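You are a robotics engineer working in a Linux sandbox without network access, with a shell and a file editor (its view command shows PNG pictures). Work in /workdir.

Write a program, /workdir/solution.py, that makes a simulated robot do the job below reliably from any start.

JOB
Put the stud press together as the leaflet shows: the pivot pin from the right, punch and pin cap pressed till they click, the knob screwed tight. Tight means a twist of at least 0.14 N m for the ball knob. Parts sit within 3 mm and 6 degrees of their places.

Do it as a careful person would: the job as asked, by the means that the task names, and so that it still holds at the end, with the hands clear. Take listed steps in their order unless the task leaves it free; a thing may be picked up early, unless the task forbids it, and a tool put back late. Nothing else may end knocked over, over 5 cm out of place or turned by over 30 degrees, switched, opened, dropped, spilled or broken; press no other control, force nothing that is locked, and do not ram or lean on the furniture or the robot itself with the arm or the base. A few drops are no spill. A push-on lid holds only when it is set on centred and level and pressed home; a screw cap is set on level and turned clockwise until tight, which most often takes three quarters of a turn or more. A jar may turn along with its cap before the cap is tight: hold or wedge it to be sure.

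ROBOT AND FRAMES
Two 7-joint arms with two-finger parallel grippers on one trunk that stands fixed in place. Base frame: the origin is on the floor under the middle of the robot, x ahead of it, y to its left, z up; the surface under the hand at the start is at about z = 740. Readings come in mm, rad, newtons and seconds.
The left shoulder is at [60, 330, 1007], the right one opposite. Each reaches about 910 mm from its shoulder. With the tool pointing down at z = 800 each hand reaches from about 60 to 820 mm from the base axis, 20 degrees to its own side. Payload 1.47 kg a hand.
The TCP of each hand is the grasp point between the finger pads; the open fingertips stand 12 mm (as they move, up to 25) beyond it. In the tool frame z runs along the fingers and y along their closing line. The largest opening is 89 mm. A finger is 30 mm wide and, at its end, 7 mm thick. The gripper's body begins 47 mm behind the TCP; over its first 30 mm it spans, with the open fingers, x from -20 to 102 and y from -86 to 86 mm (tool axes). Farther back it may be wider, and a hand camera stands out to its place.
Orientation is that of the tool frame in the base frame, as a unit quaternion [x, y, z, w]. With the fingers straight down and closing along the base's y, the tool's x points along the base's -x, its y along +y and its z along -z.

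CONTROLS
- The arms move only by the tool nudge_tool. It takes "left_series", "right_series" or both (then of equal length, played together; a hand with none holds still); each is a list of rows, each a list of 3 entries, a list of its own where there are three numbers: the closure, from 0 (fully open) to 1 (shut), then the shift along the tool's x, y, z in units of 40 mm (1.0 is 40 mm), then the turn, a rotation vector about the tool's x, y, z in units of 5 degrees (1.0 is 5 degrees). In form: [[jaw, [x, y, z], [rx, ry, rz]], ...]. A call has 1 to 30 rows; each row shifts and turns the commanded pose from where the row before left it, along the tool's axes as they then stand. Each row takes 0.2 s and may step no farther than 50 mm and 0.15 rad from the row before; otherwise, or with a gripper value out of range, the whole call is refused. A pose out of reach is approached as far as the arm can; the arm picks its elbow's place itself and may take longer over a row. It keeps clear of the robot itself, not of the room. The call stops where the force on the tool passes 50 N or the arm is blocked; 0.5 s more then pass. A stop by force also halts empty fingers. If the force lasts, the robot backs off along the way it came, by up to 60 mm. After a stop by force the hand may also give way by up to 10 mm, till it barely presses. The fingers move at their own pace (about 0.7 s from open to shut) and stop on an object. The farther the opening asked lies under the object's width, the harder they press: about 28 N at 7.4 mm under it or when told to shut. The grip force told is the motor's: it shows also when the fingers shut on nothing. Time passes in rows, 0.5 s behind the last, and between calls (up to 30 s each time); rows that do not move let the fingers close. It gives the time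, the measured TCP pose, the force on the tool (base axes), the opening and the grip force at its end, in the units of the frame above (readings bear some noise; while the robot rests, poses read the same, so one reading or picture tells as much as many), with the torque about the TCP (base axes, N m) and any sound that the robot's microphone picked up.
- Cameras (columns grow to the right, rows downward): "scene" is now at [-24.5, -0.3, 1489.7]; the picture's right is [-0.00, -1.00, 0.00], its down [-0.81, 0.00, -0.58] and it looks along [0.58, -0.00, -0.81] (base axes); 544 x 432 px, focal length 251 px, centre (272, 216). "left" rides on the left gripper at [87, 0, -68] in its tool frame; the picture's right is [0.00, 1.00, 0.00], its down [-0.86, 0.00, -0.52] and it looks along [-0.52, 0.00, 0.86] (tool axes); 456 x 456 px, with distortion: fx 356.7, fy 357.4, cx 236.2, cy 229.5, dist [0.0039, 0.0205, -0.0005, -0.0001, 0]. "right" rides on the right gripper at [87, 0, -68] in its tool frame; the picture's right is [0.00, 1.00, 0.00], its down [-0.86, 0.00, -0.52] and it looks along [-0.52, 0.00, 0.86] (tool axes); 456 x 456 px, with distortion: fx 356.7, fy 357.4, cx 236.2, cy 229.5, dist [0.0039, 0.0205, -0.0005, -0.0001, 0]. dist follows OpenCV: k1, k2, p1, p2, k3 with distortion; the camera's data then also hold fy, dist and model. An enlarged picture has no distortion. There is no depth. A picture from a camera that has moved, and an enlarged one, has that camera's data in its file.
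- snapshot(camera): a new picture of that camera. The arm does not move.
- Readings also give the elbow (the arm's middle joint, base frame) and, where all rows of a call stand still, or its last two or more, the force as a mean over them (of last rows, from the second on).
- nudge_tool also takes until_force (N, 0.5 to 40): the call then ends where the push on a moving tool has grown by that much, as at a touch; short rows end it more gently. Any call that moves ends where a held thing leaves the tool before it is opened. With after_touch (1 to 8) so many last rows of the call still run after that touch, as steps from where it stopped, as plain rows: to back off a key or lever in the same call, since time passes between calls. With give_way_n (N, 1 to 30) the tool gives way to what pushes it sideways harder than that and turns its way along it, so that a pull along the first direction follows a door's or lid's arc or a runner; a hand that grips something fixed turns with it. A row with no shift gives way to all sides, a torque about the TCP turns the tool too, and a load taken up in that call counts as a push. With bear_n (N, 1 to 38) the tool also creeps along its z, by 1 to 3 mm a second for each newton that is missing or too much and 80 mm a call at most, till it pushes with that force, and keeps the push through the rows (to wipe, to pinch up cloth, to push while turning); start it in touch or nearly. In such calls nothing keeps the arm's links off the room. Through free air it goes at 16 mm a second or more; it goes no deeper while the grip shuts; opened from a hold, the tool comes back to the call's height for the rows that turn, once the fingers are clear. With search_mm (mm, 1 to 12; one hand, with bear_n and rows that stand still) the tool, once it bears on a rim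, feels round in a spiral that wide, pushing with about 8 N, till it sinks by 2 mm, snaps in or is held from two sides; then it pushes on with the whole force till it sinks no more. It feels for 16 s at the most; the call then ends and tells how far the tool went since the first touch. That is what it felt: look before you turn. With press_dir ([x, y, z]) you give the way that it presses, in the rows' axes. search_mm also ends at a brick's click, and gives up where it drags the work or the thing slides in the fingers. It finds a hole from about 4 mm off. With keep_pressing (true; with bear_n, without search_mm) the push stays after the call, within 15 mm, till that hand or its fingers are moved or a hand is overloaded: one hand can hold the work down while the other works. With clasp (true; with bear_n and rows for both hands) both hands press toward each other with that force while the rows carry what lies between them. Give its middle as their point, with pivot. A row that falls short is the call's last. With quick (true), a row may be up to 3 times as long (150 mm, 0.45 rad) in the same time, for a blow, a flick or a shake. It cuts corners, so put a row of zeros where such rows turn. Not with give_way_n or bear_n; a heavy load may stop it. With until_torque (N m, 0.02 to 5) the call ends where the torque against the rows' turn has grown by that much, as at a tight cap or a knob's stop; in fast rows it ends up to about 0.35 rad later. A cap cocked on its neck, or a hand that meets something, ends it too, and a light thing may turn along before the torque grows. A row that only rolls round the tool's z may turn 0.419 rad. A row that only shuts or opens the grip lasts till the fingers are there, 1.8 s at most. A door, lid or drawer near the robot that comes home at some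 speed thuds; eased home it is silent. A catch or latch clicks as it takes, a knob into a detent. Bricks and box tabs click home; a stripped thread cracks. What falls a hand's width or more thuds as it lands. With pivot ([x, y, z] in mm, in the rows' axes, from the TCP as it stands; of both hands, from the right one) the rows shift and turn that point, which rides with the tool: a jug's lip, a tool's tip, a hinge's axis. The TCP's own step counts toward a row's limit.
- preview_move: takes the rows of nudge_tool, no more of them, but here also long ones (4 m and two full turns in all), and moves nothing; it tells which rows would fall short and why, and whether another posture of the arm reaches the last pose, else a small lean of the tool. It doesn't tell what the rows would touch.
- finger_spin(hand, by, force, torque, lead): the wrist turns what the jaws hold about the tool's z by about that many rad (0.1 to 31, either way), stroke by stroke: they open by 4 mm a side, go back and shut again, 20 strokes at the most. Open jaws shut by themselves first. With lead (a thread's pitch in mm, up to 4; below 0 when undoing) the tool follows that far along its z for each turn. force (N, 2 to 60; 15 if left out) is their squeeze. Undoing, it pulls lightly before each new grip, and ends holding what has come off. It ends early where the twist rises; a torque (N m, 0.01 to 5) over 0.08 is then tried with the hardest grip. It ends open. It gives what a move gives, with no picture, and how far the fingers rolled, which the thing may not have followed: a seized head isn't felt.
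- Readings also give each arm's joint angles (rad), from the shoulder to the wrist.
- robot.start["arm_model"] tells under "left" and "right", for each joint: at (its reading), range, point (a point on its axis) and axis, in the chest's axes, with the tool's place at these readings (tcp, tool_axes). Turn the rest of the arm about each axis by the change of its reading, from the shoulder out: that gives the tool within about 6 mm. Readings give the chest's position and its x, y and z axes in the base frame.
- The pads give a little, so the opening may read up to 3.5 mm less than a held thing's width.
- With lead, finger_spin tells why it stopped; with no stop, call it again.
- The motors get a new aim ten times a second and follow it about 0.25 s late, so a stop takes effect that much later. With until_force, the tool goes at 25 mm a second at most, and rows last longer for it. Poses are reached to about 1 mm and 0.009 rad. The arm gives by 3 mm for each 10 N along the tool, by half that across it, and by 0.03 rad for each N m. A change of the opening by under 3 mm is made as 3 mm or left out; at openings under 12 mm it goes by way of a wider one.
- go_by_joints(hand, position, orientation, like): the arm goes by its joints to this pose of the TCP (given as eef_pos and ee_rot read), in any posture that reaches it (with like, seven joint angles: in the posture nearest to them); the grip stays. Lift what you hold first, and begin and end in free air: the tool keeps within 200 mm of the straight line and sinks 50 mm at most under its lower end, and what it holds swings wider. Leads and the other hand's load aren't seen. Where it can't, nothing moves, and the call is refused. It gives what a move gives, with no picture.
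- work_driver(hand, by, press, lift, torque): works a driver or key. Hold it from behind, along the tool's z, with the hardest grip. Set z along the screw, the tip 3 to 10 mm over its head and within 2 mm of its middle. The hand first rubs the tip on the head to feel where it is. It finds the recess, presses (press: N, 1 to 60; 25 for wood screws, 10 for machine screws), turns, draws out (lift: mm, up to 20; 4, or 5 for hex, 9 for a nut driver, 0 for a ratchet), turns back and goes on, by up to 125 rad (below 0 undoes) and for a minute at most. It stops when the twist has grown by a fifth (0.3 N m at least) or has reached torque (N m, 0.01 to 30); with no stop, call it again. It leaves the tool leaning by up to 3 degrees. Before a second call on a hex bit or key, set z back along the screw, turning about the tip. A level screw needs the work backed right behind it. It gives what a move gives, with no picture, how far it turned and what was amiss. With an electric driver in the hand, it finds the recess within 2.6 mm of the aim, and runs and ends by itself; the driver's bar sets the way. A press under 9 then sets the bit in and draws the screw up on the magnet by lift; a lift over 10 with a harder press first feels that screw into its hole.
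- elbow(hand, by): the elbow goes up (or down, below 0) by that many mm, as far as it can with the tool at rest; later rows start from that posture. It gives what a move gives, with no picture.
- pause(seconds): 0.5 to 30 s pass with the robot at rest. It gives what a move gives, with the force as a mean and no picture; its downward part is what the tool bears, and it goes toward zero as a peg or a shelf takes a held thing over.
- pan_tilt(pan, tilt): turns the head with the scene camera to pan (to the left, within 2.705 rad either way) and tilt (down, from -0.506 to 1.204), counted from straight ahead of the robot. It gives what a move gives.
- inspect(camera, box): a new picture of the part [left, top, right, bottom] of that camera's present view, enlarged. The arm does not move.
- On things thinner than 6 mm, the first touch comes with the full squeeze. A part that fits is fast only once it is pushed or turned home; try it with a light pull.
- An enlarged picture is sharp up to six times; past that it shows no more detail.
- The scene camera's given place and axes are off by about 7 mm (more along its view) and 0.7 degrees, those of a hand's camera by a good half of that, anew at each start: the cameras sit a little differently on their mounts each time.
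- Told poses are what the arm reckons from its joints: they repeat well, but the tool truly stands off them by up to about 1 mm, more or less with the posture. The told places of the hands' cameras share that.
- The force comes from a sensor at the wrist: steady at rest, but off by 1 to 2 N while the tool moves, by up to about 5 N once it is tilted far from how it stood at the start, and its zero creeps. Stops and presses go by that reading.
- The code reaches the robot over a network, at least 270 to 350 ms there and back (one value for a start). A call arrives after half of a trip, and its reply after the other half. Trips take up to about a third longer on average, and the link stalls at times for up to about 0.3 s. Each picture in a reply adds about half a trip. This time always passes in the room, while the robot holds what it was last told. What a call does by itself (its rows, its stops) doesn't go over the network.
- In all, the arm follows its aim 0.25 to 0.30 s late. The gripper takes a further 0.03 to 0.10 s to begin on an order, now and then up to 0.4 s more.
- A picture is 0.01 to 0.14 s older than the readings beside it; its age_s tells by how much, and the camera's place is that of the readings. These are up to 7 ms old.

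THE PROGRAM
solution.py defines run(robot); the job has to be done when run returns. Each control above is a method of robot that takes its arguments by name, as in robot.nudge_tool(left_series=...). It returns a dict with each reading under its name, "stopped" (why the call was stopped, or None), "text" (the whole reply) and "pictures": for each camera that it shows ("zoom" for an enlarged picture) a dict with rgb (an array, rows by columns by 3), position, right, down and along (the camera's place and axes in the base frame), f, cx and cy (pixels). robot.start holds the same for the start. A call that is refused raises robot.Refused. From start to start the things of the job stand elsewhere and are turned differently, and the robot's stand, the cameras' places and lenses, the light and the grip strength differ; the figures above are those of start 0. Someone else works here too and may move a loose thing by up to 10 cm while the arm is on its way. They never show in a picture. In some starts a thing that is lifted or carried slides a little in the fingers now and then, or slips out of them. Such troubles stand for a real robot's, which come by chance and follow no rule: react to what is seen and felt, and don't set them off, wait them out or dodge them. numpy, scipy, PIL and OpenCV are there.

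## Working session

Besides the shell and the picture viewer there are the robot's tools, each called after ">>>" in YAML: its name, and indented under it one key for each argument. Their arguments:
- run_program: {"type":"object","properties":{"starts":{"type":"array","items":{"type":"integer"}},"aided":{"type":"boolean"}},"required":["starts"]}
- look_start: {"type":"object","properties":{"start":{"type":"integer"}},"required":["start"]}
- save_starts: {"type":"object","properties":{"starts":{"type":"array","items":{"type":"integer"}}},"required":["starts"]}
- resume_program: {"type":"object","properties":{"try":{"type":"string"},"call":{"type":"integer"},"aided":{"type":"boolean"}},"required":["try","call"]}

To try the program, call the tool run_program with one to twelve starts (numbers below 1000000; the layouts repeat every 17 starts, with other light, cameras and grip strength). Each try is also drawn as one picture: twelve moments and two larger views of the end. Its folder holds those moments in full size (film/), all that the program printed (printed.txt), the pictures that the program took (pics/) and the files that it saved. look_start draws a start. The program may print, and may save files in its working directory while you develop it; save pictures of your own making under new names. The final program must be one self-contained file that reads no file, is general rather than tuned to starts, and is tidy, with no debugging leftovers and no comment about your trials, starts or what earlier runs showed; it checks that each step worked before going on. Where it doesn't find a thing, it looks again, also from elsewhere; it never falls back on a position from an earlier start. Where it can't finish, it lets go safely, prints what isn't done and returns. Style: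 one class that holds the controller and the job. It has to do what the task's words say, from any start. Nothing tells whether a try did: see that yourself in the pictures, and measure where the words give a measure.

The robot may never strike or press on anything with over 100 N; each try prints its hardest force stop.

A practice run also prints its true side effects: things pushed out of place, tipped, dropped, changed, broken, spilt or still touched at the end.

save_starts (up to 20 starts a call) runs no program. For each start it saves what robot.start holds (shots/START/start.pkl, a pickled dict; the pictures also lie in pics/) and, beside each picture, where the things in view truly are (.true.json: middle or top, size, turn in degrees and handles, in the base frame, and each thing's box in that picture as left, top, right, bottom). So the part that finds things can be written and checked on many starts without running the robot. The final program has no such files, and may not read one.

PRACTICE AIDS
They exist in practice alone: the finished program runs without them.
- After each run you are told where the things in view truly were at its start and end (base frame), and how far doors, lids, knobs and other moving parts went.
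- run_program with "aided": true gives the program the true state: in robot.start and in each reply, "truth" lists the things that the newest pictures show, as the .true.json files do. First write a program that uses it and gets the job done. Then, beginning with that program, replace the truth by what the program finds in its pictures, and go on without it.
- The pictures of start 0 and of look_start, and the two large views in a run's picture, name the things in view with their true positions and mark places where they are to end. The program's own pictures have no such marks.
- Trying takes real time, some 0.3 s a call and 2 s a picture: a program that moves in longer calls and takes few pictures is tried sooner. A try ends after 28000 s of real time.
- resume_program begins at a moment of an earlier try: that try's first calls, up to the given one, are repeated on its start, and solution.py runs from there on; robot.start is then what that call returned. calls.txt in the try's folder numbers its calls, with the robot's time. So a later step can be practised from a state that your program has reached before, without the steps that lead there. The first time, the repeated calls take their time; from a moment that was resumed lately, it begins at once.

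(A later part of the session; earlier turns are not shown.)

View /workdir/runs/051_start94/film.png

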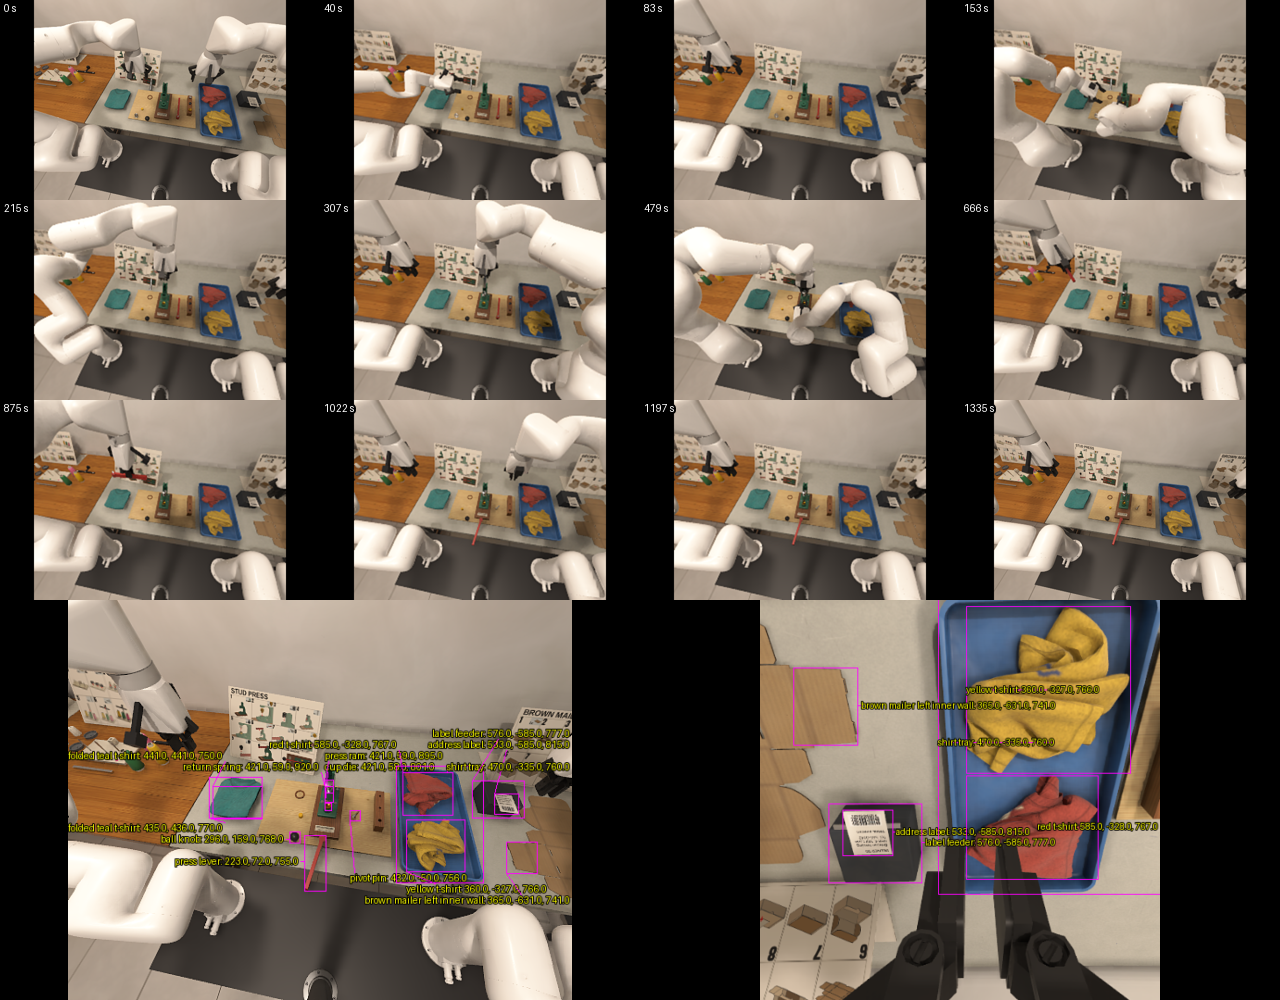

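```bash
cd /workdir && sed -n '/^#432 /,$p' runs/051_start94/log.txt | grep -v inspect | grep -vE "go_by" | cut -c1-200 | head -110
```

```text
#432 t772 nudge r [-82.3, -109.7, 39.5] w 20.0 F [-0.4, -0.2, -0.1] {'until_force': 3}  
#433 t775 nudge r [-82.4, -109.5, 30.2] w 20.0 F [-0.5, -0.1, 0.6] {'until_force': 3}  stopped in row 8 (right hand): the force on the tool changed by as much as was asked; the commanded pose now lies
#434 t776 nudge r [-82.6, -109.4, 30.2] w 20.0 F [-0.4, -0.3, 0.4] {'until_force': 3}  stopped in row 3 (right hand): the force on the tool changed by as much as was asked; the commanded pose now lies
#435 t778 nudge r [-82.6, -109.4, 30.2] w 32.4 F [-0.5, -0.2, 0.2]   
#436 t780 nudge r [-90.7, -105.9, 79.4] w 32.4 F [-0.3, -0.2, 0.2]   
  M44 frame s at [-0.0, -1.6, -0.0] ax [-0.0, 0.0, 1.0] d [0.0, 0.1, 0.0] 0.0 r-f 0.0 ev [0.79] sh  ('true', [10.0, -1.0, 108.0], 0)
#447 t801 nudge l [-33.9, -2.7, 276.2] w 12.1 F [-0.1, 0.0, -1.6]   
  M45 lever srl at [39.5, -0.7, 255.8] ax [0.038, 0.018, -0.999] d [0.3, 0.1, -2.1] 2.5 r-f 0.5 ev [0.11, 0.26, 0.27] sh [0.91, 0.78, 0.85] ('true', [-44.0, -2.0, 258.0], 2)
#457 t817 nudge l [-35.1, -1.6, 257.6] w 12.1 F [-0.0, -0.2, -1.6]   
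  M46 lever srl at [37.9, -0.4, 235.1] ax [0.001, 0.001, -1.0] d [-0.0, -0.2, 0.4] 0.1 r-f 0.1 ev [0.09, 0.22, 0.32] sh [0.93, 0.87, 0.83] ('true', [-46.0, -2.0, 241.0], 1)
#461 t821 nudge l [-35.2, -1.8, 257.4] w 12.1 F [-0.2, -0.2, -1.5]   
#462 t823 nudge l [-68.1, -2.2, 257.6] w 12.1 F [0.1, -0.1, -1.7]   
#463 t824 nudge l [-68.6, -2.1, 230.6] w 12.1 F [-0.1, -0.1, -1.3]   
  M47 lever srl at [4.6, -0.6, 207.5] ax [0.005, -0.001, -1.0] d [0.2, 0.2, -0.8] 0.3 r-f 0.1 ev [0.1, 0.19, 0.26] sh [0.96, 0.92, 0.81] ('true', [-79.0, -2.0, 213.0], 1)
#467 t830 nudge l [-61.0, -2.1, 230.3] w 12.1 F [-0.7, -0.4, -1.5] {'until_force': 2.5}  stopped in row 7 (left hand): the force on the tool changed by as much as was asked; the commanded pose now lie
#468 t831 nudge l [-62.7, -3.3, 232.0] w 12.1 F [-0.4, -0.2, -1.5]   
#469 t832 nudge l [-60.7, -2.8, 231.6] w 12.1 F [-0.1, -0.3, -1.4] {'until_force': 2.5}  stopped in row 4 (left hand): the force on the tool changed by as much as was asked; the commanded pose now lie
#470 t834 nudge l [-62.9, -2.9, 231.2] w 12.1 F [0.1, -0.1, -1.8]   
#471 t838 nudge l [-34.2, -2.4, 231.4] w 12.1 F [-0.8, -0.3, -1.8] {'until_force': 2.5}  
  M48 lever srl at [38.1, -0.9, 208.5] ax [-0.002, -0.005, -1.0] d [-0.7, 0.0, 0.7] 0.1 r-f 0.5 ev [0.13, 0.09, 0.23] sh [0.99, 0.8, 0.82] ('true', [-45.0, -2.0, 214.0], 1)
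#475 t843 nudge l [-34.4, -2.6, 228.7] w 12.1 F [-2.9, -0.3, -0.6]   
#476 t846 nudge r [-3.8, -150.9, 297.6] w 32.4 F [-0.6, -1.0, -0.5]   
  M49 pin r at [-97.4, -106.6, 10.0] ax [-0.804, 0.568, -0.176] d [-2.2, -3.7, 0.0] 5.2 r-f 0.3 ev [0.36] sh [0.88] ('true', [-108.0, -100.0, 7.0], 100)
#481 t852 nudge r [-91.5, -112.5, 64.9] w 32.4 F [-0.3, -0.4, 0.2]   
#482 t855 nudge r [-86.0, -115.0, 30.4] w 32.4 F [-0.2, -0.3, 0.2] {'until_force': 7}  
#483 t856 nudge r [-86.2, -115.3, 30.3] w 19.6 F [-0.1, -0.2, 0.2]   
#484 t858 nudge r [-86.6, -115.8, 85.5] w 19.6 F [-0.1, 0.0, -0.3]   
At the lever: the right hand finds no room for the pin.
#485 t861 nudge l [-32.9, -2.6, 268.4] w 12.1 F [-0.0, 0.0, -1.8] {'until_force': 8}  
#497 t892 nudge r [7.2, -115.9, 39.4] w 19.6 F [-0.2, -0.4, -0.4] {'until_force': 3}  
#498 t894 nudge r [7.8, -115.3, 33.1] w 19.6 F [-0.3, -0.5, -0.7] {'until_force': 3}  stopped in row 7 (right hand): the force on the tool changed by as much as was asked; the commanded pose now lies 
#499 t895 nudge r [7.6, -115.5, 32.0] w 19.6 F [0.1, -0.4, -0.2] {'until_force': 3}  stopped in row 3 (right hand): the force on the tool changed by as much as was asked; the commanded pose now lies o
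#500 t896 nudge r [7.6, -115.5, 32.0] w 31.1 F [-0.0, -0.5, -0.1]   
#501 t899 nudge r [15.3, -119.2, 81.0] w 31.1 F [-0.0, -0.7, -0.2]   
  M50 frame s at [0.4, -1.5, -0.0] ax [-0.0, 0.0, 1.0] d [0.4, 0.1, -0.0] 0.0 r-f 0.0 ev [0.77] sh  ('true', [11.0, -1.0, 108.0], 0)
#510 t916 nudge l [-31.6, -2.5, 277.8] w 12.1 F [0.1, -0.1, -1.5]   
  M51 lever srl at [41.1, -1.1, 256.0] ax [0.074, -0.012, -0.997] d [0.6, -0.1, -5.1] 4.3 r-f 0.1 ev [0.09, 0.27, 0.31] sh [0.93, 0.93, 0.81] ('true', [-42.0, -2.0, 255.0], 4)
#518 t928 nudge l [-32.4, -2.6, 261.9] w 12.1 F [0.2, 0.0, -1.5]   
  M52 lever srl at [38.6, -1.1, 234.5] ax [-0.005, -0.0, -1.0] d [0.1, -0.1, -0.1] 0.2 r-f 0.2 ev [0.1, 0.26, 0.31] sh [0.93, 0.78, 0.81] ('true', [-45.0, -2.0, 240.0], 0)
#522 t932 nudge l [-32.7, -2.8, 262.0] w 12.1 F [0.3, 0.0, -1.5]   
#523 t934 nudge l [-65.9, -2.0, 261.9] w 12.1 F [0.2, -0.3, -1.7]   
#524 t935 nudge l [-65.8, -2.3, 234.6] w 12.1 F [0.3, -0.2, -1.5]   
  M53 lever srl at [5.5, -0.7, 207.6] ax [-0.004, 0.0, -1.0] d [0.3, 0.1, 0.4] 0.0 r-f 0.1 ev [0.1, 0.21, 0.29] sh [0.95, 0.74, 0.8] ('true', [-78.0, -1.0, 213.0], 0)
#528 t944 nudge l [-32.4, -2.4, 233.0] w 12.1 F [0.1, -0.1, -1.6] {'until_force': 2.5}  
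  M54 lever srl at [39.3, -0.6, 205.6] ax [-0.004, -0.003, -1.0] d [0.4, 0.1, -0.4] 0.2 r-f 0.4 ev [0.16, 0.1, 0.19] sh [0.98, 0.82, 0.78] ('true', [-45.0, -1.0, 211.0], 0)
#532 t948 nudge l [-32.6, -2.6, 231.4] w 12.1 F [-0.1, 0.1, -0.2]   
#533 t951 nudge r [40.6, -155.2, 258.3] w 31.1 F [-0.6, -1.6, -1.0]   
  M55 pin r at [17.6, -120.0, 11.7] ax [0.863, -0.474, -0.175] d [-2.3, 2.7, -0.1] 1.2 r-f 0.1 ev [0.34] sh [0.57] ('true', [30.0, -128.0, 7.0], 100)
#537 t957 nudge r [10.5, -116.7, 66.9] w 31.1 F [-0.1, -0.5, -0.3]   
#538 t960 nudge r [5.3, -113.4, 32.1] w 31.1 F [-0.0, -0.3, -0.3] {'until_force': 7}  
#539 t961 nudge r [5.5, -113.5, 32.4] w 19.6 F [0.1, -0.3, -0.1]   
#540 t963 nudge r [5.7, -113.9, 87.6] w 19.6 F [-0.0, -0.6, -0.3]   
At the lever: the right hand finds no room for the pin.
#541 t964 nudge l [-32.6, -2.6, 231.4] w 12.1 F [-0.2, 0.5, 0.1] {'until_force': 8}  stopped in row 1 (right hand): the held thing left the tool; the commanded pose is now the measured one
#542 t965 nudge l [-32.6, -2.6, 231.4] w 24.5 F [0.0, 0.1, -0.1]   heard: thud
#543 t967 nudge l [-23.8, -2.2, 280.5] w 24.5 F [0.1, 0.1, -0.2]   
At the lever: the pin slipped out.
#545 t971 nudge r [-24.3, -371.1, 395.0] w 12.1 F [-0.0, -0.3, -0.1]   
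#546 t974 nudge r [-22.3, -370.8, 440.3] w 12.1 F [-0.1, -0.4, -0.0] {'until_force': 12}  
#547 t976 nudge l [-15.7, -1.9, 324.5] w 24.5 F [0.2, 0.3, -0.3] {'until_force': 12}  
  M56 frame s at [0.5, -1.5, -0.0] ax [-0.0, 0.0, 1.0] d [0.0, 0.0, -0.0] 0.0 r-f 0.0 ev [0.83] sh  ('true', [11.0, -1.0, 108.0], 0)
  M57 pin sllrr at [0.1, -103.9, 8.5] ax [0.814, -0.536, -0.225] d [0.0, 0.0, 0.0] 0.0 r-f 0.0 ev [0.06, 0.16, 0.0, 0.16, 0.19] sh  ('true', [12.0, -110.0, 7.0], 100)
  M58 pin sllrrr at [0.0, -103.9, 8.5] ax [0.825, -0.526, -0.205] d [0.0, 0.0, 0.0] 0.0 r-f 0.0 ev [0.05, 0.15, 0.0, 0.18, 0.19, 0.26] sh  ('true', [12.0, -110.0, 7.0], 100)
CHECKPOINT lever 592 1547 cpu 213 MB 708
  M59 frame s at [0.4, -1.5, -0.0] ax [-0.0, 0.0, 1.0] d [-0.0, 0.0, -0.0] 0.0 r-f 0.0 ev [0.82] sh  ('true', [11.0, -1.0, 108.0], 0)
#594 t1068 nudge l [-74.4, 361.4, 373.5] w 29.5 F [0.0, 0.2, -0.2]   
  M60 cap l at [-46.8, 158.4, -0.0] ax [0.001, 0.002, -1.0] d [0.1, 0.6, -0.0] 0.1 r-f 0.0 ev [0.6] sh [0.91] ('true', [-47.0, 158.0, 7.0], 0)
#598 t1073 nudge l [-47.3, 158.8, 66.9] w 29.5 F [-0.0, 0.1, -0.2]   
#599 t1076 nudge l [-46.8, 158.7, 31.7] w 29.5 F [-0.5, 0.2, -0.5] {'until_force': 7}  
#600 t1077 nudge l [-47.0, 158.6, 31.8] w 17.6 F [-0.1, 0.1, -0.5]   
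#601 t1078 nudge l [-47.5, 158.6, 87.4] w 17.6 F [0.2, 0.4, -0.4]   
#605 t1086 nudge l [37.5, 80.8, 204.8] w 17.6 F [-0.2, -0.1, -1.1]   
  M61 cap srl at [36.0, 49.5, 204.1] ax [0.019, -1.0, 0.004] d [-2.2, 0.1, -0.7] 0.4 r-f 0.2 ev [0.19, 0.47, 0.4] sh [0.8, 0.95, 0.9] ('true', [36.0, 57.0, 204.0], 90)
#612 t1097 nudge l [40.2, 60.6, 205.7] w 17.6 F [-0.3, 0.0, -1.0]   
  M62 cap srl at [38.6, 29.5, 204.7] ax [0.003, -1.0, -0.001] d [0.5, 0.3, -0.3] 0.4 r-f 0.2 ev [0.16, 0.45, 0.41] sh [0.75, 0.97, 0.87] ('true', [39.0, 37.0, 205.0], 90)
#616 t1102 nudge l [38.7, 60.9, 206.1] w 17.6 F [-0.0, 0.1, -1.2]   
At the cap: the right hand finds no room for the pin.
#617 t1105 nudge r [22.2, 24.0, 343.3] w 12.1 F [-0.1, 0.0, 0.1] {'until_force': 12}  
#618 t1106 nudge l [38.4, 71.0, 206.2] w 17.6 F [-0.1, -0.2, -1.3] {'until_force': 8}  
  M63 frame s at [0.4, -1.5, -0.0] ax [-0.0, 0.0, 1.0] d [0.0, -0.0, 0.0] 0.0 r-f 0.0 ev [0.81] sh  ('true', [11.0, -1.0, 108.0], 0)
#628 t1126 nudge l [39.1, 80.0, 206.4] w 17.6 F [-0.2, -0.1, -1.2]   
  M64 cap srl at [37.6, 48.7, 205.3] ax [0.016, -1.0, -0.002] d [-0.1, -0.6, 0.1] 0.2 r-f 0.2 ev [0.19, 0.48, 0.44] sh [0.78, 0.97, 0.92] ('true', [38.0, 56.0, 205.0], 90)
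#635 t1136 nudge l [39.5, 61.0, 206.0] w 17.6 F [0.1, -0.1, -1.0]   
  M65 cap srl at [38.0, 29.1, 204.8] ax [0.013, -1.0, -0.004] d [-0.1, -0.1, -0.3] 0.2 r-f 0.3 ev [0.22, 0.45, 0.41] sh [0.86, 0.96, 0.87] ('true', [38.0, 37.0, 205.0], 90)
#639 t1141 nudge l [39.3, 60.9, 205.8] w 17.6 F [-0.0, -0.2, -1.1]   
At the cap: the right hand finds no room for the pin.
#640 t1145 nudge r [-25.2, -74.8, 366.9] w 12.1 F [-0.7, -0.6, -0.3] {'until_force': 12}  
#641 t1146 nudge l [39.1, 71.0, 206.0] w 17.6 F [-0.0, -0.3, -0.8] {'until_force': 8}  
  M66 frame s at [0.5, -1.5, -0.0] ax [-0.0, 0.0, 1.0] d [0.0, 0.0, -0.0] 0.0 r-f 0.0 ev [0.82] sh  ('true', [11.0, -1.0, 108.0], 0)
#651 t1166 nudge l [39.7, 81.4, 205.5] w 17.6 F [-0.2, 0.0, -1.1]   
  M67 cap srl at [37.9, 50.3, 205.7] ax [0.015, -1.0, 0.011] d [0.1, 0.7, 0.6] 0.5 r-f 0.4 ev [0.17, 0.42, 0.44] sh [0.69, 0.97, 0.92] ('true', [38.0, 57.0, 205.0], 91)
#658 t1176 nudge l [39.3, 60.1, 205.3] w 17.6 F [-0.0, -0.1, -1.2]   
  M68 cap srl at [37.0, 28.9, 204.5] ax [0.008, -1.0, 0.004] d [-0.4, -0.1, -0.8] 0.1 r-f 0.2 ev [0.21, 0.17, 0.39] sh [0.67, 0.97, 0.92] ('true', [37.0, 36.0, 204.0], 90)
#662 t1181 nudge l [40.4, 60.5, 205.5] w 17.6 F [0.1, -0.1, -0.7]   
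At the cap: the right hand finds no room for the pin.
#663 t1185 nudge r [20.6, 33.8, 344.9] w 12.1 F [-0.5, -0.3, 0.2] {'until_force': 12}  
#664 t1186 nudge l [39.6, 71.1, 206.3] w 17.6 F [-0.0, 0.0, -1.0] {'until_force': 8}  
  M69 frame s at [0.5, -1.6, -0.0] ax [-0.0, 0.0, 1.0] d [0.0, -0.1, 0.0] 0.0 r-f 0.0 ev [0.8] sh  ('true', [11.0, -1.0, 108.0], 0)
#674 t1206 nudge l [40.1, 80.5, 206.6] w 17.6 F [0.2, -0.2, -0.8]   
  M70 cap srl at [38.5, 49.3, 205.0] ax [0.018, -1.0, -0.007] d [0.3, -0.2, 0.1] 0.6 r-f 0.3 ev [0.16, 0.49, 0.44] sh [0.76, 0.97, 0.88] ('true', [39.0, 57.0, 205.0], 90)
#681 t1218 nudge l [40.0, 61.2, 206.2] w 17.6 F [-0.3, -0.1, -1.0]   
  M71 cap srl at [38.3, 29.4, 205.1] ax [0.005, -1.0, -0.001] d [0.1, -0.4, 0.1] 0.2 r-f 0.3 ev [0.21, 0.46, 0.4] sh [0.8, 0.98, 0.87] ('true', [38.0, 37.0, 205.0], 90)
#685 t1223 nudge l [39.9, 61.2, 206.2] w 17.6 F [-0.0, -0.1, -1.0]   
At the cap: the right hand finds no room for the pin.
#686 t1226 nudge r [22.7, 25.2, 342.6] w 12.1 F [-0.4, -0.4, -0.0] {'until_force': 12}  
#687 t1227 nudge l [39.9, 71.6, 206.4] w 17.6 F [0.1, -0.1, -1.0] {'until_force': 8}  
  M72 frame s at [0.5, -1.5, -0.0] ax [-0.0, 0.0, 1.0] d [-0.0, 0.0, 0.0] 0.0 r-f 0.0 ev [0.82] sh  ('true', [11.0, -1.0, 108.0], 0)
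#697 t1248 nudge l [39.4, 81.0, 206.6] w 17.6 F [-0.1, -0.1, -0.9]   
  M73 cap srl at [37.8, 49.8, 204.3] ax [0.008, -1.0, -0.005] d [-0.1, 0.2, -0.5] 0.0 r-f 0.2 ev [0.22, 0.46, 0.4] sh [0.8, 0.96, 0.88] ('true', [38.0, 57.0, 204.0], 90)
#704 t1258 nudge l [39.1, 61.0, 206.9] w 17.6 F [-0.0, 0.1, -0.9]   
```

```bash
cd /workdir; grep -B8 -A3 "missed the" runs/051_start99/log.txt | grep -v inspect | cut -c1-210; grep -E "M[0-9]+ (spring|cap)" runs/051_start99/log.txt | cut -c1-220; cat dev/kinrand.py
```

```text
#104 t188 go_by l [-131.2, 198.0, 247.8] w 38.4 F [0.5, 0.0, 0.2]  ('dq', 0.01, [1.1, 0.0, -0.6, 1.9, -0.1, 1.6, -2.4]) 
#105 t190 go_by l [11.0, 93.7, 86.4] w 38.4 F [0.9, 0.0, -0.1]  ('dq', 0.02, [1.0, 0.5, -0.5, 1.9, 0.3, 0.9, -2.0]) 
  M12 spring l at [11.3, 94.8, -0.1] ax [0.003, -0.001, -1.0] d [-0.2, 1.3, 0.0] 0.2 r-f 0.1 ev [0.7] sh [0.69] ('true', [12.0, 95.0, 13.0], 0)
#108 t193 nudge l [11.1, 94.9, 66.8] w 38.4 F [0.2, -0.1, -0.1]   
#109 t195 nudge l [10.5, 94.6, 31.9] w 38.4 F [0.3, 0.0, -0.0] {'until_force': 7}  
#110 t196 nudge l [11.4, 94.5, 32.0] w 0.0 F [0.4, 0.0, 0.1]   
At the spring: the left hand missed the spring.
#111 t197 nudge l [11.4, 94.5, 32.0] w 11.9 F [0.3, -0.1, 0.1]   
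#112 t200 nudge l [11.4, 94.6, 77.4] w 11.9 F [0.3, 0.0, -0.1] {'until_force': 12}  
#113 t203 nudge r [-175.1, -382.7, 419.9] w 88.7 F [-0.2, 0.2, 0.1] {'until_force': 12}  
--
#485 t809 go_by l [-30.1, 104.4, 281.4] w 30.3 F [0.2, 0.2, -0.0]  ('dq', 0.08, [0.9, 0.2, -0.9, 2.3, 1.7, 1.7, -2.4]) 
  M44 cap lr at [-30.6, 15.6, 280.6] ax [0.014, -1.0, 0.011] d [-0.6, -2.6, -0.6] 1.0 r-f 0.3 ev [0.59, 0.48] sh [0.89, 0.75] ('true', [-31.0, 23.0, 280.0], 91)
#489 t813 nudge l [-30.9, 82.1, 280.1] w 30.3 F [0.3, 0.2, -0.0]   
#490 t815 nudge l [-30.6, 46.7, 280.6] w 30.3 F [0.5, 1.1, -0.1] {'until_force': 7}  
#491 t821 nudge l [-30.6, 46.9, 280.7] w 29.9 F [-0.0, 0.8, -0.2]   
At the cap: the left hand missed the cap.
#492 t822 nudge l [-30.6, 46.9, 280.7] w 41.5 F [0.1, 0.5, -0.1]   
#493 t825 nudge l [-31.2, 92.6, 280.5] w 41.5 F [0.3, 0.1, 0.1] {'until_force': 12}  
#494 t826 go_by l [-32.0, 181.9, 280.1] w 41.5 F [0.2, 0.4, 0.3]  ('dq', 0.03, [0.7, 0.2, -0.9, 2.3, 1.6, 1.8, -2.4]) 
  M4 cap sllrr at [-168.3, 167.2, 5.8] ax [-0.082, 0.007, 0.997] d [0.0, 0.0, 0.0] 0.0 r-f 0.0 ev [0.6, 0.67, 0.61, -0.0, 0.18] sh  ('true', [-168.0, 167.0, -2.0], 180)
  M6 spring sllrr at [10.1, 92.5, -0.1] ax [-0.102, -0.078, -0.992] d [0.0, 0.0, 0.0] 0.0 r-f 0.0 ev [0.18, 0.28, 0.42, 0.16, 0.0] sh  ('true', [12.0, 95.0, 13.0], 0)
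  M12 spring l at [11.3, 94.8, -0.1] ax [0.003, -0.001, -1.0] d [-0.2, 1.3, 0.0] 0.2 r-f 0.1 ev [0.7] sh [0.69] ('true', [12.0, 95.0, 13.0], 0)
  M14 spring sllrr at [35.5, 175.4, -0.3] ax [-0.078, 0.019, -0.997] d [0.0, 0.0, 0.0] 0.0 r-f 0.0 ev [0.23, 0.31, 0.48, -0.0, -0.0] sh  ('true', [37.0, 175.0, 13.0], 0)
  M15 spring l at [36.2, 174.7, -0.1] ax [0.006, -0.005, -1.0] d [-0.5, -0.4, -0.0] 0.5 r-f 0.2 ev [0.62] sh [0.69] ('true', [37.0, 175.0, 13.0], 0)
  M16 spring srl at [-0.5, -1.0, 190.4] ax [-0.0, -0.006, -1.0] d [-0.1, -0.6, 1.7] 0.2 r-f 0.3 ev [-0.01, 0.26, 0.39] sh [0.68, 0.72, 0.62] ('true', [0.0, -1.0, 203.0], 0)
  M17 spring srl at [0.4, 0.2, 168.8] ax [0.019, -0.003, -1.0] d [0.3, 0.2, 0.3] 1.1 r-f 0.2 ev [-0.02, 0.23, 0.35] sh [0.73, 0.67, 0.64] ('true', [0.0, 0.0, 182.0], 0)
  M18 spring srl at [-0.3, -1.3, 157.2] ax [0.024, -0.005, -1.0] d [-0.4, -1.2, -1.3] 1.4 r-f 0.1 ev [0.05, 0.26, 0.3] sh [0.89, 0.71, 0.69] ('true', [0.0, -1.0, 171.0], 0)
  M43 cap r at [-168.1, 168.0, 6.0] ax [0.001, 0.004, 1.0] d [-0.2, 0.9, 0.0] 0.2 r-f 0.1 ev [0.78] sh [0.98] ('true', [-168.0, 167.0, -2.0], 180)
  M44 cap lr at [-30.6, 15.6, 280.6] ax [0.014, -1.0, 0.011] d [-0.6, -2.6, -0.6] 1.0 r-f 0.3 ev [0.59, 0.48] sh [0.89, 0.75] ('true', [-31.0, 23.0, 280.0], 91)
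  M46 cap r at [-76.3, -99.1, 15.9] ax [0.002, 0.003, 1.0] d [-0.9, 0.3, -0.0] 0.1 r-f 0.1 ev [0.72] sh [0.97] ('true', [-76.0, -99.0, 7.0], 180)
  M47 cap lr at [-30.7, 18.6, 279.1] ax [0.003, -1.0, -0.002] d [-0.7, 0.2, -1.7] 0.1 r-f 0.1 ev [0.59, 0.53] sh [0.86, 0.8] ('true', [-30.0, 26.0, 279.0], 90)
  M48 cap srl at [35.7, 48.0, 205.0] ax [0.012, -1.0, 0.008] d [-0.4, -1.8, 0.1] 0.4 r-f 0.2 ev [0.05, 0.44, 0.46] sh [0.97, 0.97, 0.83] ('true', [36.0, 56.0, 205.0], 90)
  M49 cap srl at [35.0, 29.7, 205.6] ax [0.016, -1.0, 0.001] d [-0.6, 0.6, 0.5] 0.3 r-f 0.6 ev [-0.01, 0.22, 0.4] sh [0.5, 0.96, 0.8] ('true', [35.0, 38.0, 205.0], 90)
  M50 cap srl at [36.4, 13.3, 204.9] ax [0.006, -1.0, 0.007] d [0.2, 0.1, -0.0] 0.6 r-f 0.2 ev [0.28, 0.0, 0.59] sh [0.92, 0.55, 0.98] ('true', [37.0, 21.0, 205.0], 90)
# random displaced / fallen parts: can their step be done?   kinrand.py seed secs [names]   env UP=1: only moved (same tilt)
import os,io,contextlib
exec(open('/workdir/dev/kinsim.py').read().split("V=False")[0])
class Done(Exception): pass
def case(seed,names):
    rng=np.random.default_rng(seed); ORDER=list(SHAPES)
    n=rng.integers(17); name=rng.choice(names or ORDER); s=kin(n); step='lever' if name=='pin' else name
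    for k in ORDER[:ORDER.index(step)]: s.parts[k]=GOALS[k]; s.done.append(k)
    old=s.parts.pop(name); mid=carry(old,MIDDLES[name]); up=os.environ.get('UP')
    for _ in range(3000):
        a,r=rng.uniform(0,6.3),rng.uniform(20,100) if up else rng.uniform(0,70); spot=mid[:2]+r*np.array([np.cos(a),np.sin(a)])
        rests=s.resting(name,spot[None],[rng.uniform(0,360)]); k=np.argmin(abs(rests[:,2,2]-old[2,2])) if up else rng.integers(len(rests)); at=rests[k].astype(float); tilt=LOOKS[name][3][k]
        if up and name=='lever': at=pose(np.r_[spot-mid[:2],0])@old
        if name=='ram' and tilt in(65,45,180) and not up: continue
        P=carry(at,skin(solids(SHAPES[name]),4))
        obst=[t for t in s.fixtures() if t[2][1]<200]+solids(NEIGHBOURS+s.leaflet)
        gap=distance(P,obst).min()
        if gap>float(os.environ.get('GAP',8)) and gap<float(os.environ.get('MAXGAP',999)) and distance(P,solids(BOARD)).min()>-0.6: break
    s.parts[name]=s.settled(name,at)
    def cp(x): raise Done
    s.checkpoint=cp; s.info=f"{seed} {name} {tilt} L{n} {spot.round().astype(int).tolist()} yaw {round(np.degrees(np.arctan2(at[1,0],at[0,0])))} gap {gap:.0f}"
    return s,name
if __name__=='__main__':
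    todo=[int(x) for x in sys.argv[1].split(',')]; seed=todo[0]; t0=time.time()
    while time.time()-t0<float(sys.argv[2]):
        if ',' in sys.argv[1]:
            if not todo: break
            seed=todo.pop(0)
        s,name=case(seed,sys.argv[3:]); seed+=1; t=time.time(); o=io.StringIO()
        try:
            with contextlib.redirect_stdout(o): s.assemble(); r='FAIL'
        except Done: r='ok'
        msg=[l.strip()[7:] for l in o.getvalue().split('\n') if l]
        print(r,s.info,''.join(s.picks)[:60],round(time.time()-t),sorted(set(msg))[:3] or '',flush=True)
```

```bash
cd /workdir && for f in runs/04[1-9]*/log.txt runs/05*/log.txt; do grep -B1 -E "^At the.*slipped" $f | grep -v "^--" | grep -v DROPPED | grep -B0 -A1 -E "^#|^  M" | tr '\n' ' ' | sed "s#^#$(basename $(dirname $f)) #" | cut -c1-330; echo; done | grep slipped; echo; grep -h "left the tool" runs/0[345]*/log.txt | cut -c1-150
```

```text
042_start62 #299 t573 nudge r [89.7, -195.3, 124.8] w 0.0 F [0.3, 0.0, 0.4]   stopped in row 3 (right hand): the held thing left the tool; the commanded pose is now the measured one At the lever: the pin slipped out. 
042_start63 #131 t253 nudge r [-206.1, 69.7, 73.8] w 0.0 F [-0.2, -0.2, 0.1]   stopped in row 3 (right hand): the held thing left the tool; the commanded pose is now the measured one At the ram: the ram slipped out. #347 t663 nudge r [89.2, -194.9, 123.2] w 0.0 F [-0.0, -0.3, 0.0]   stopped in row 3 (right hand): the held thing 
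043_start49 #138 t263 nudge l [8.4, 145.8, 151.4] w 0.0 F [0.0, -0.1, -0.0]   stopped in row 3 (left hand): the held thing left the tool; the commanded pose is now the measured one At the ram: the ram slipped out. 
044_start74 #957 t1665 nudge l [-6.5, 161.4, 90.0] w 0.0 F [0.1, -1.0, -1.2]   stopped in row 3 (left hand): the held thing left the tool; the commanded pose is now the measured one At the knob: the knob slipped out. 
050_start71 #348 t667 nudge l [204.7, 236.3, 74.3] w 0.0 F [-0.4, -0.5, -0.7]   stopped in row 3 (left hand): the held thing left the tool; the commanded pose is now the measured one At the ram: the ram slipped out. 
051_start94   M35 frame s at [0.0, -1.6, -0.0] ax [-0.0, 0.0, 1.0] d [0.1, 0.1, 0.0] 0.0 r-f 0.0 ev [0.82] sh  ('true', [10.0, -1.0, 108.0], 0) At the lever: the pin slipped out. #544 t969 go_by r [-24.3, -371.3, 395.0] w 0.0 F [0.1, -0.2, -0.4]  ('dq', 0.01, [0.6, -0.4, -0.4, 1.9, -0.2, 1.7, -2.1])  At the lever: the pin slippe

#279 t538 nudge l [13.9, -115.9, 82.2] w 0.0 F [-0.2, -0.2, -0.2]   stopped in row 3 (left hand): the held thing left the tool; the commanded pose is 
#148 t282 nudge l [180.0, 143.9, 97.8] w 0.0 F [-0.2, -0.9, -0.6]   stopped in row 3 (left hand): the held thing left the tool; the commanded pose is 
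#140 t257 nudge l [45.7, 151.3, 151.5] w 0.0 F [0.1, 0.1, -0.1]   stopped in row 3 (left hand): the held thing left the tool; the commanded pose is no
#299 t573 nudge r [89.7, -195.3, 124.8] w 0.0 F [0.3, 0.0, 0.4]   stopped in row 3 (right hand): the held thing left the tool; the commanded pose is n
#131 t253 nudge r [-206.1, 69.7, 73.8] w 0.0 F [-0.2, -0.2, 0.1]   stopped in row 3 (right hand): the held thing left the tool; the commanded pose is 
#347 t663 nudge r [89.2, -194.9, 123.2] w 0.0 F [-0.0, -0.3, 0.0]   stopped in row 3 (right hand): the held thing left the tool; the commanded pose is
#138 t263 nudge l [8.4, 145.8, 151.4] w 0.0 F [0.0, -0.1, -0.0]   stopped in row 3 (left hand): the held thing left the tool; the commanded pose is no
#957 t1665 nudge l [-6.5, 161.4, 90.0] w 0.0 F [0.1, -1.0, -1.2]   stopped in row 3 (left hand): the held thing left the tool; the commanded pose is n
#348 t667 nudge l [204.7, 236.3, 74.3] w 0.0 F [-0.4, -0.5, -0.7]   stopped in row 3 (left hand): the held thing left the tool; the commanded pose is 
#335 t587 go_by r [-16.5, -132.1, 164.8] w 0.0 F [-0.0, -2.1, -0.5]  ('dq', 0.53, [0.5, 0.2, -0.3, 2.2, 1.1, 1.5, 1.4]) heard: thud | stopped (right h
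#541 t964 nudge l [-32.6, -2.6, 231.4] w 12.1 F [-0.2, 0.5, 0.1] {'until_force': 8}  stopped in row 1 (right hand): the held thing left the tool; the 
```

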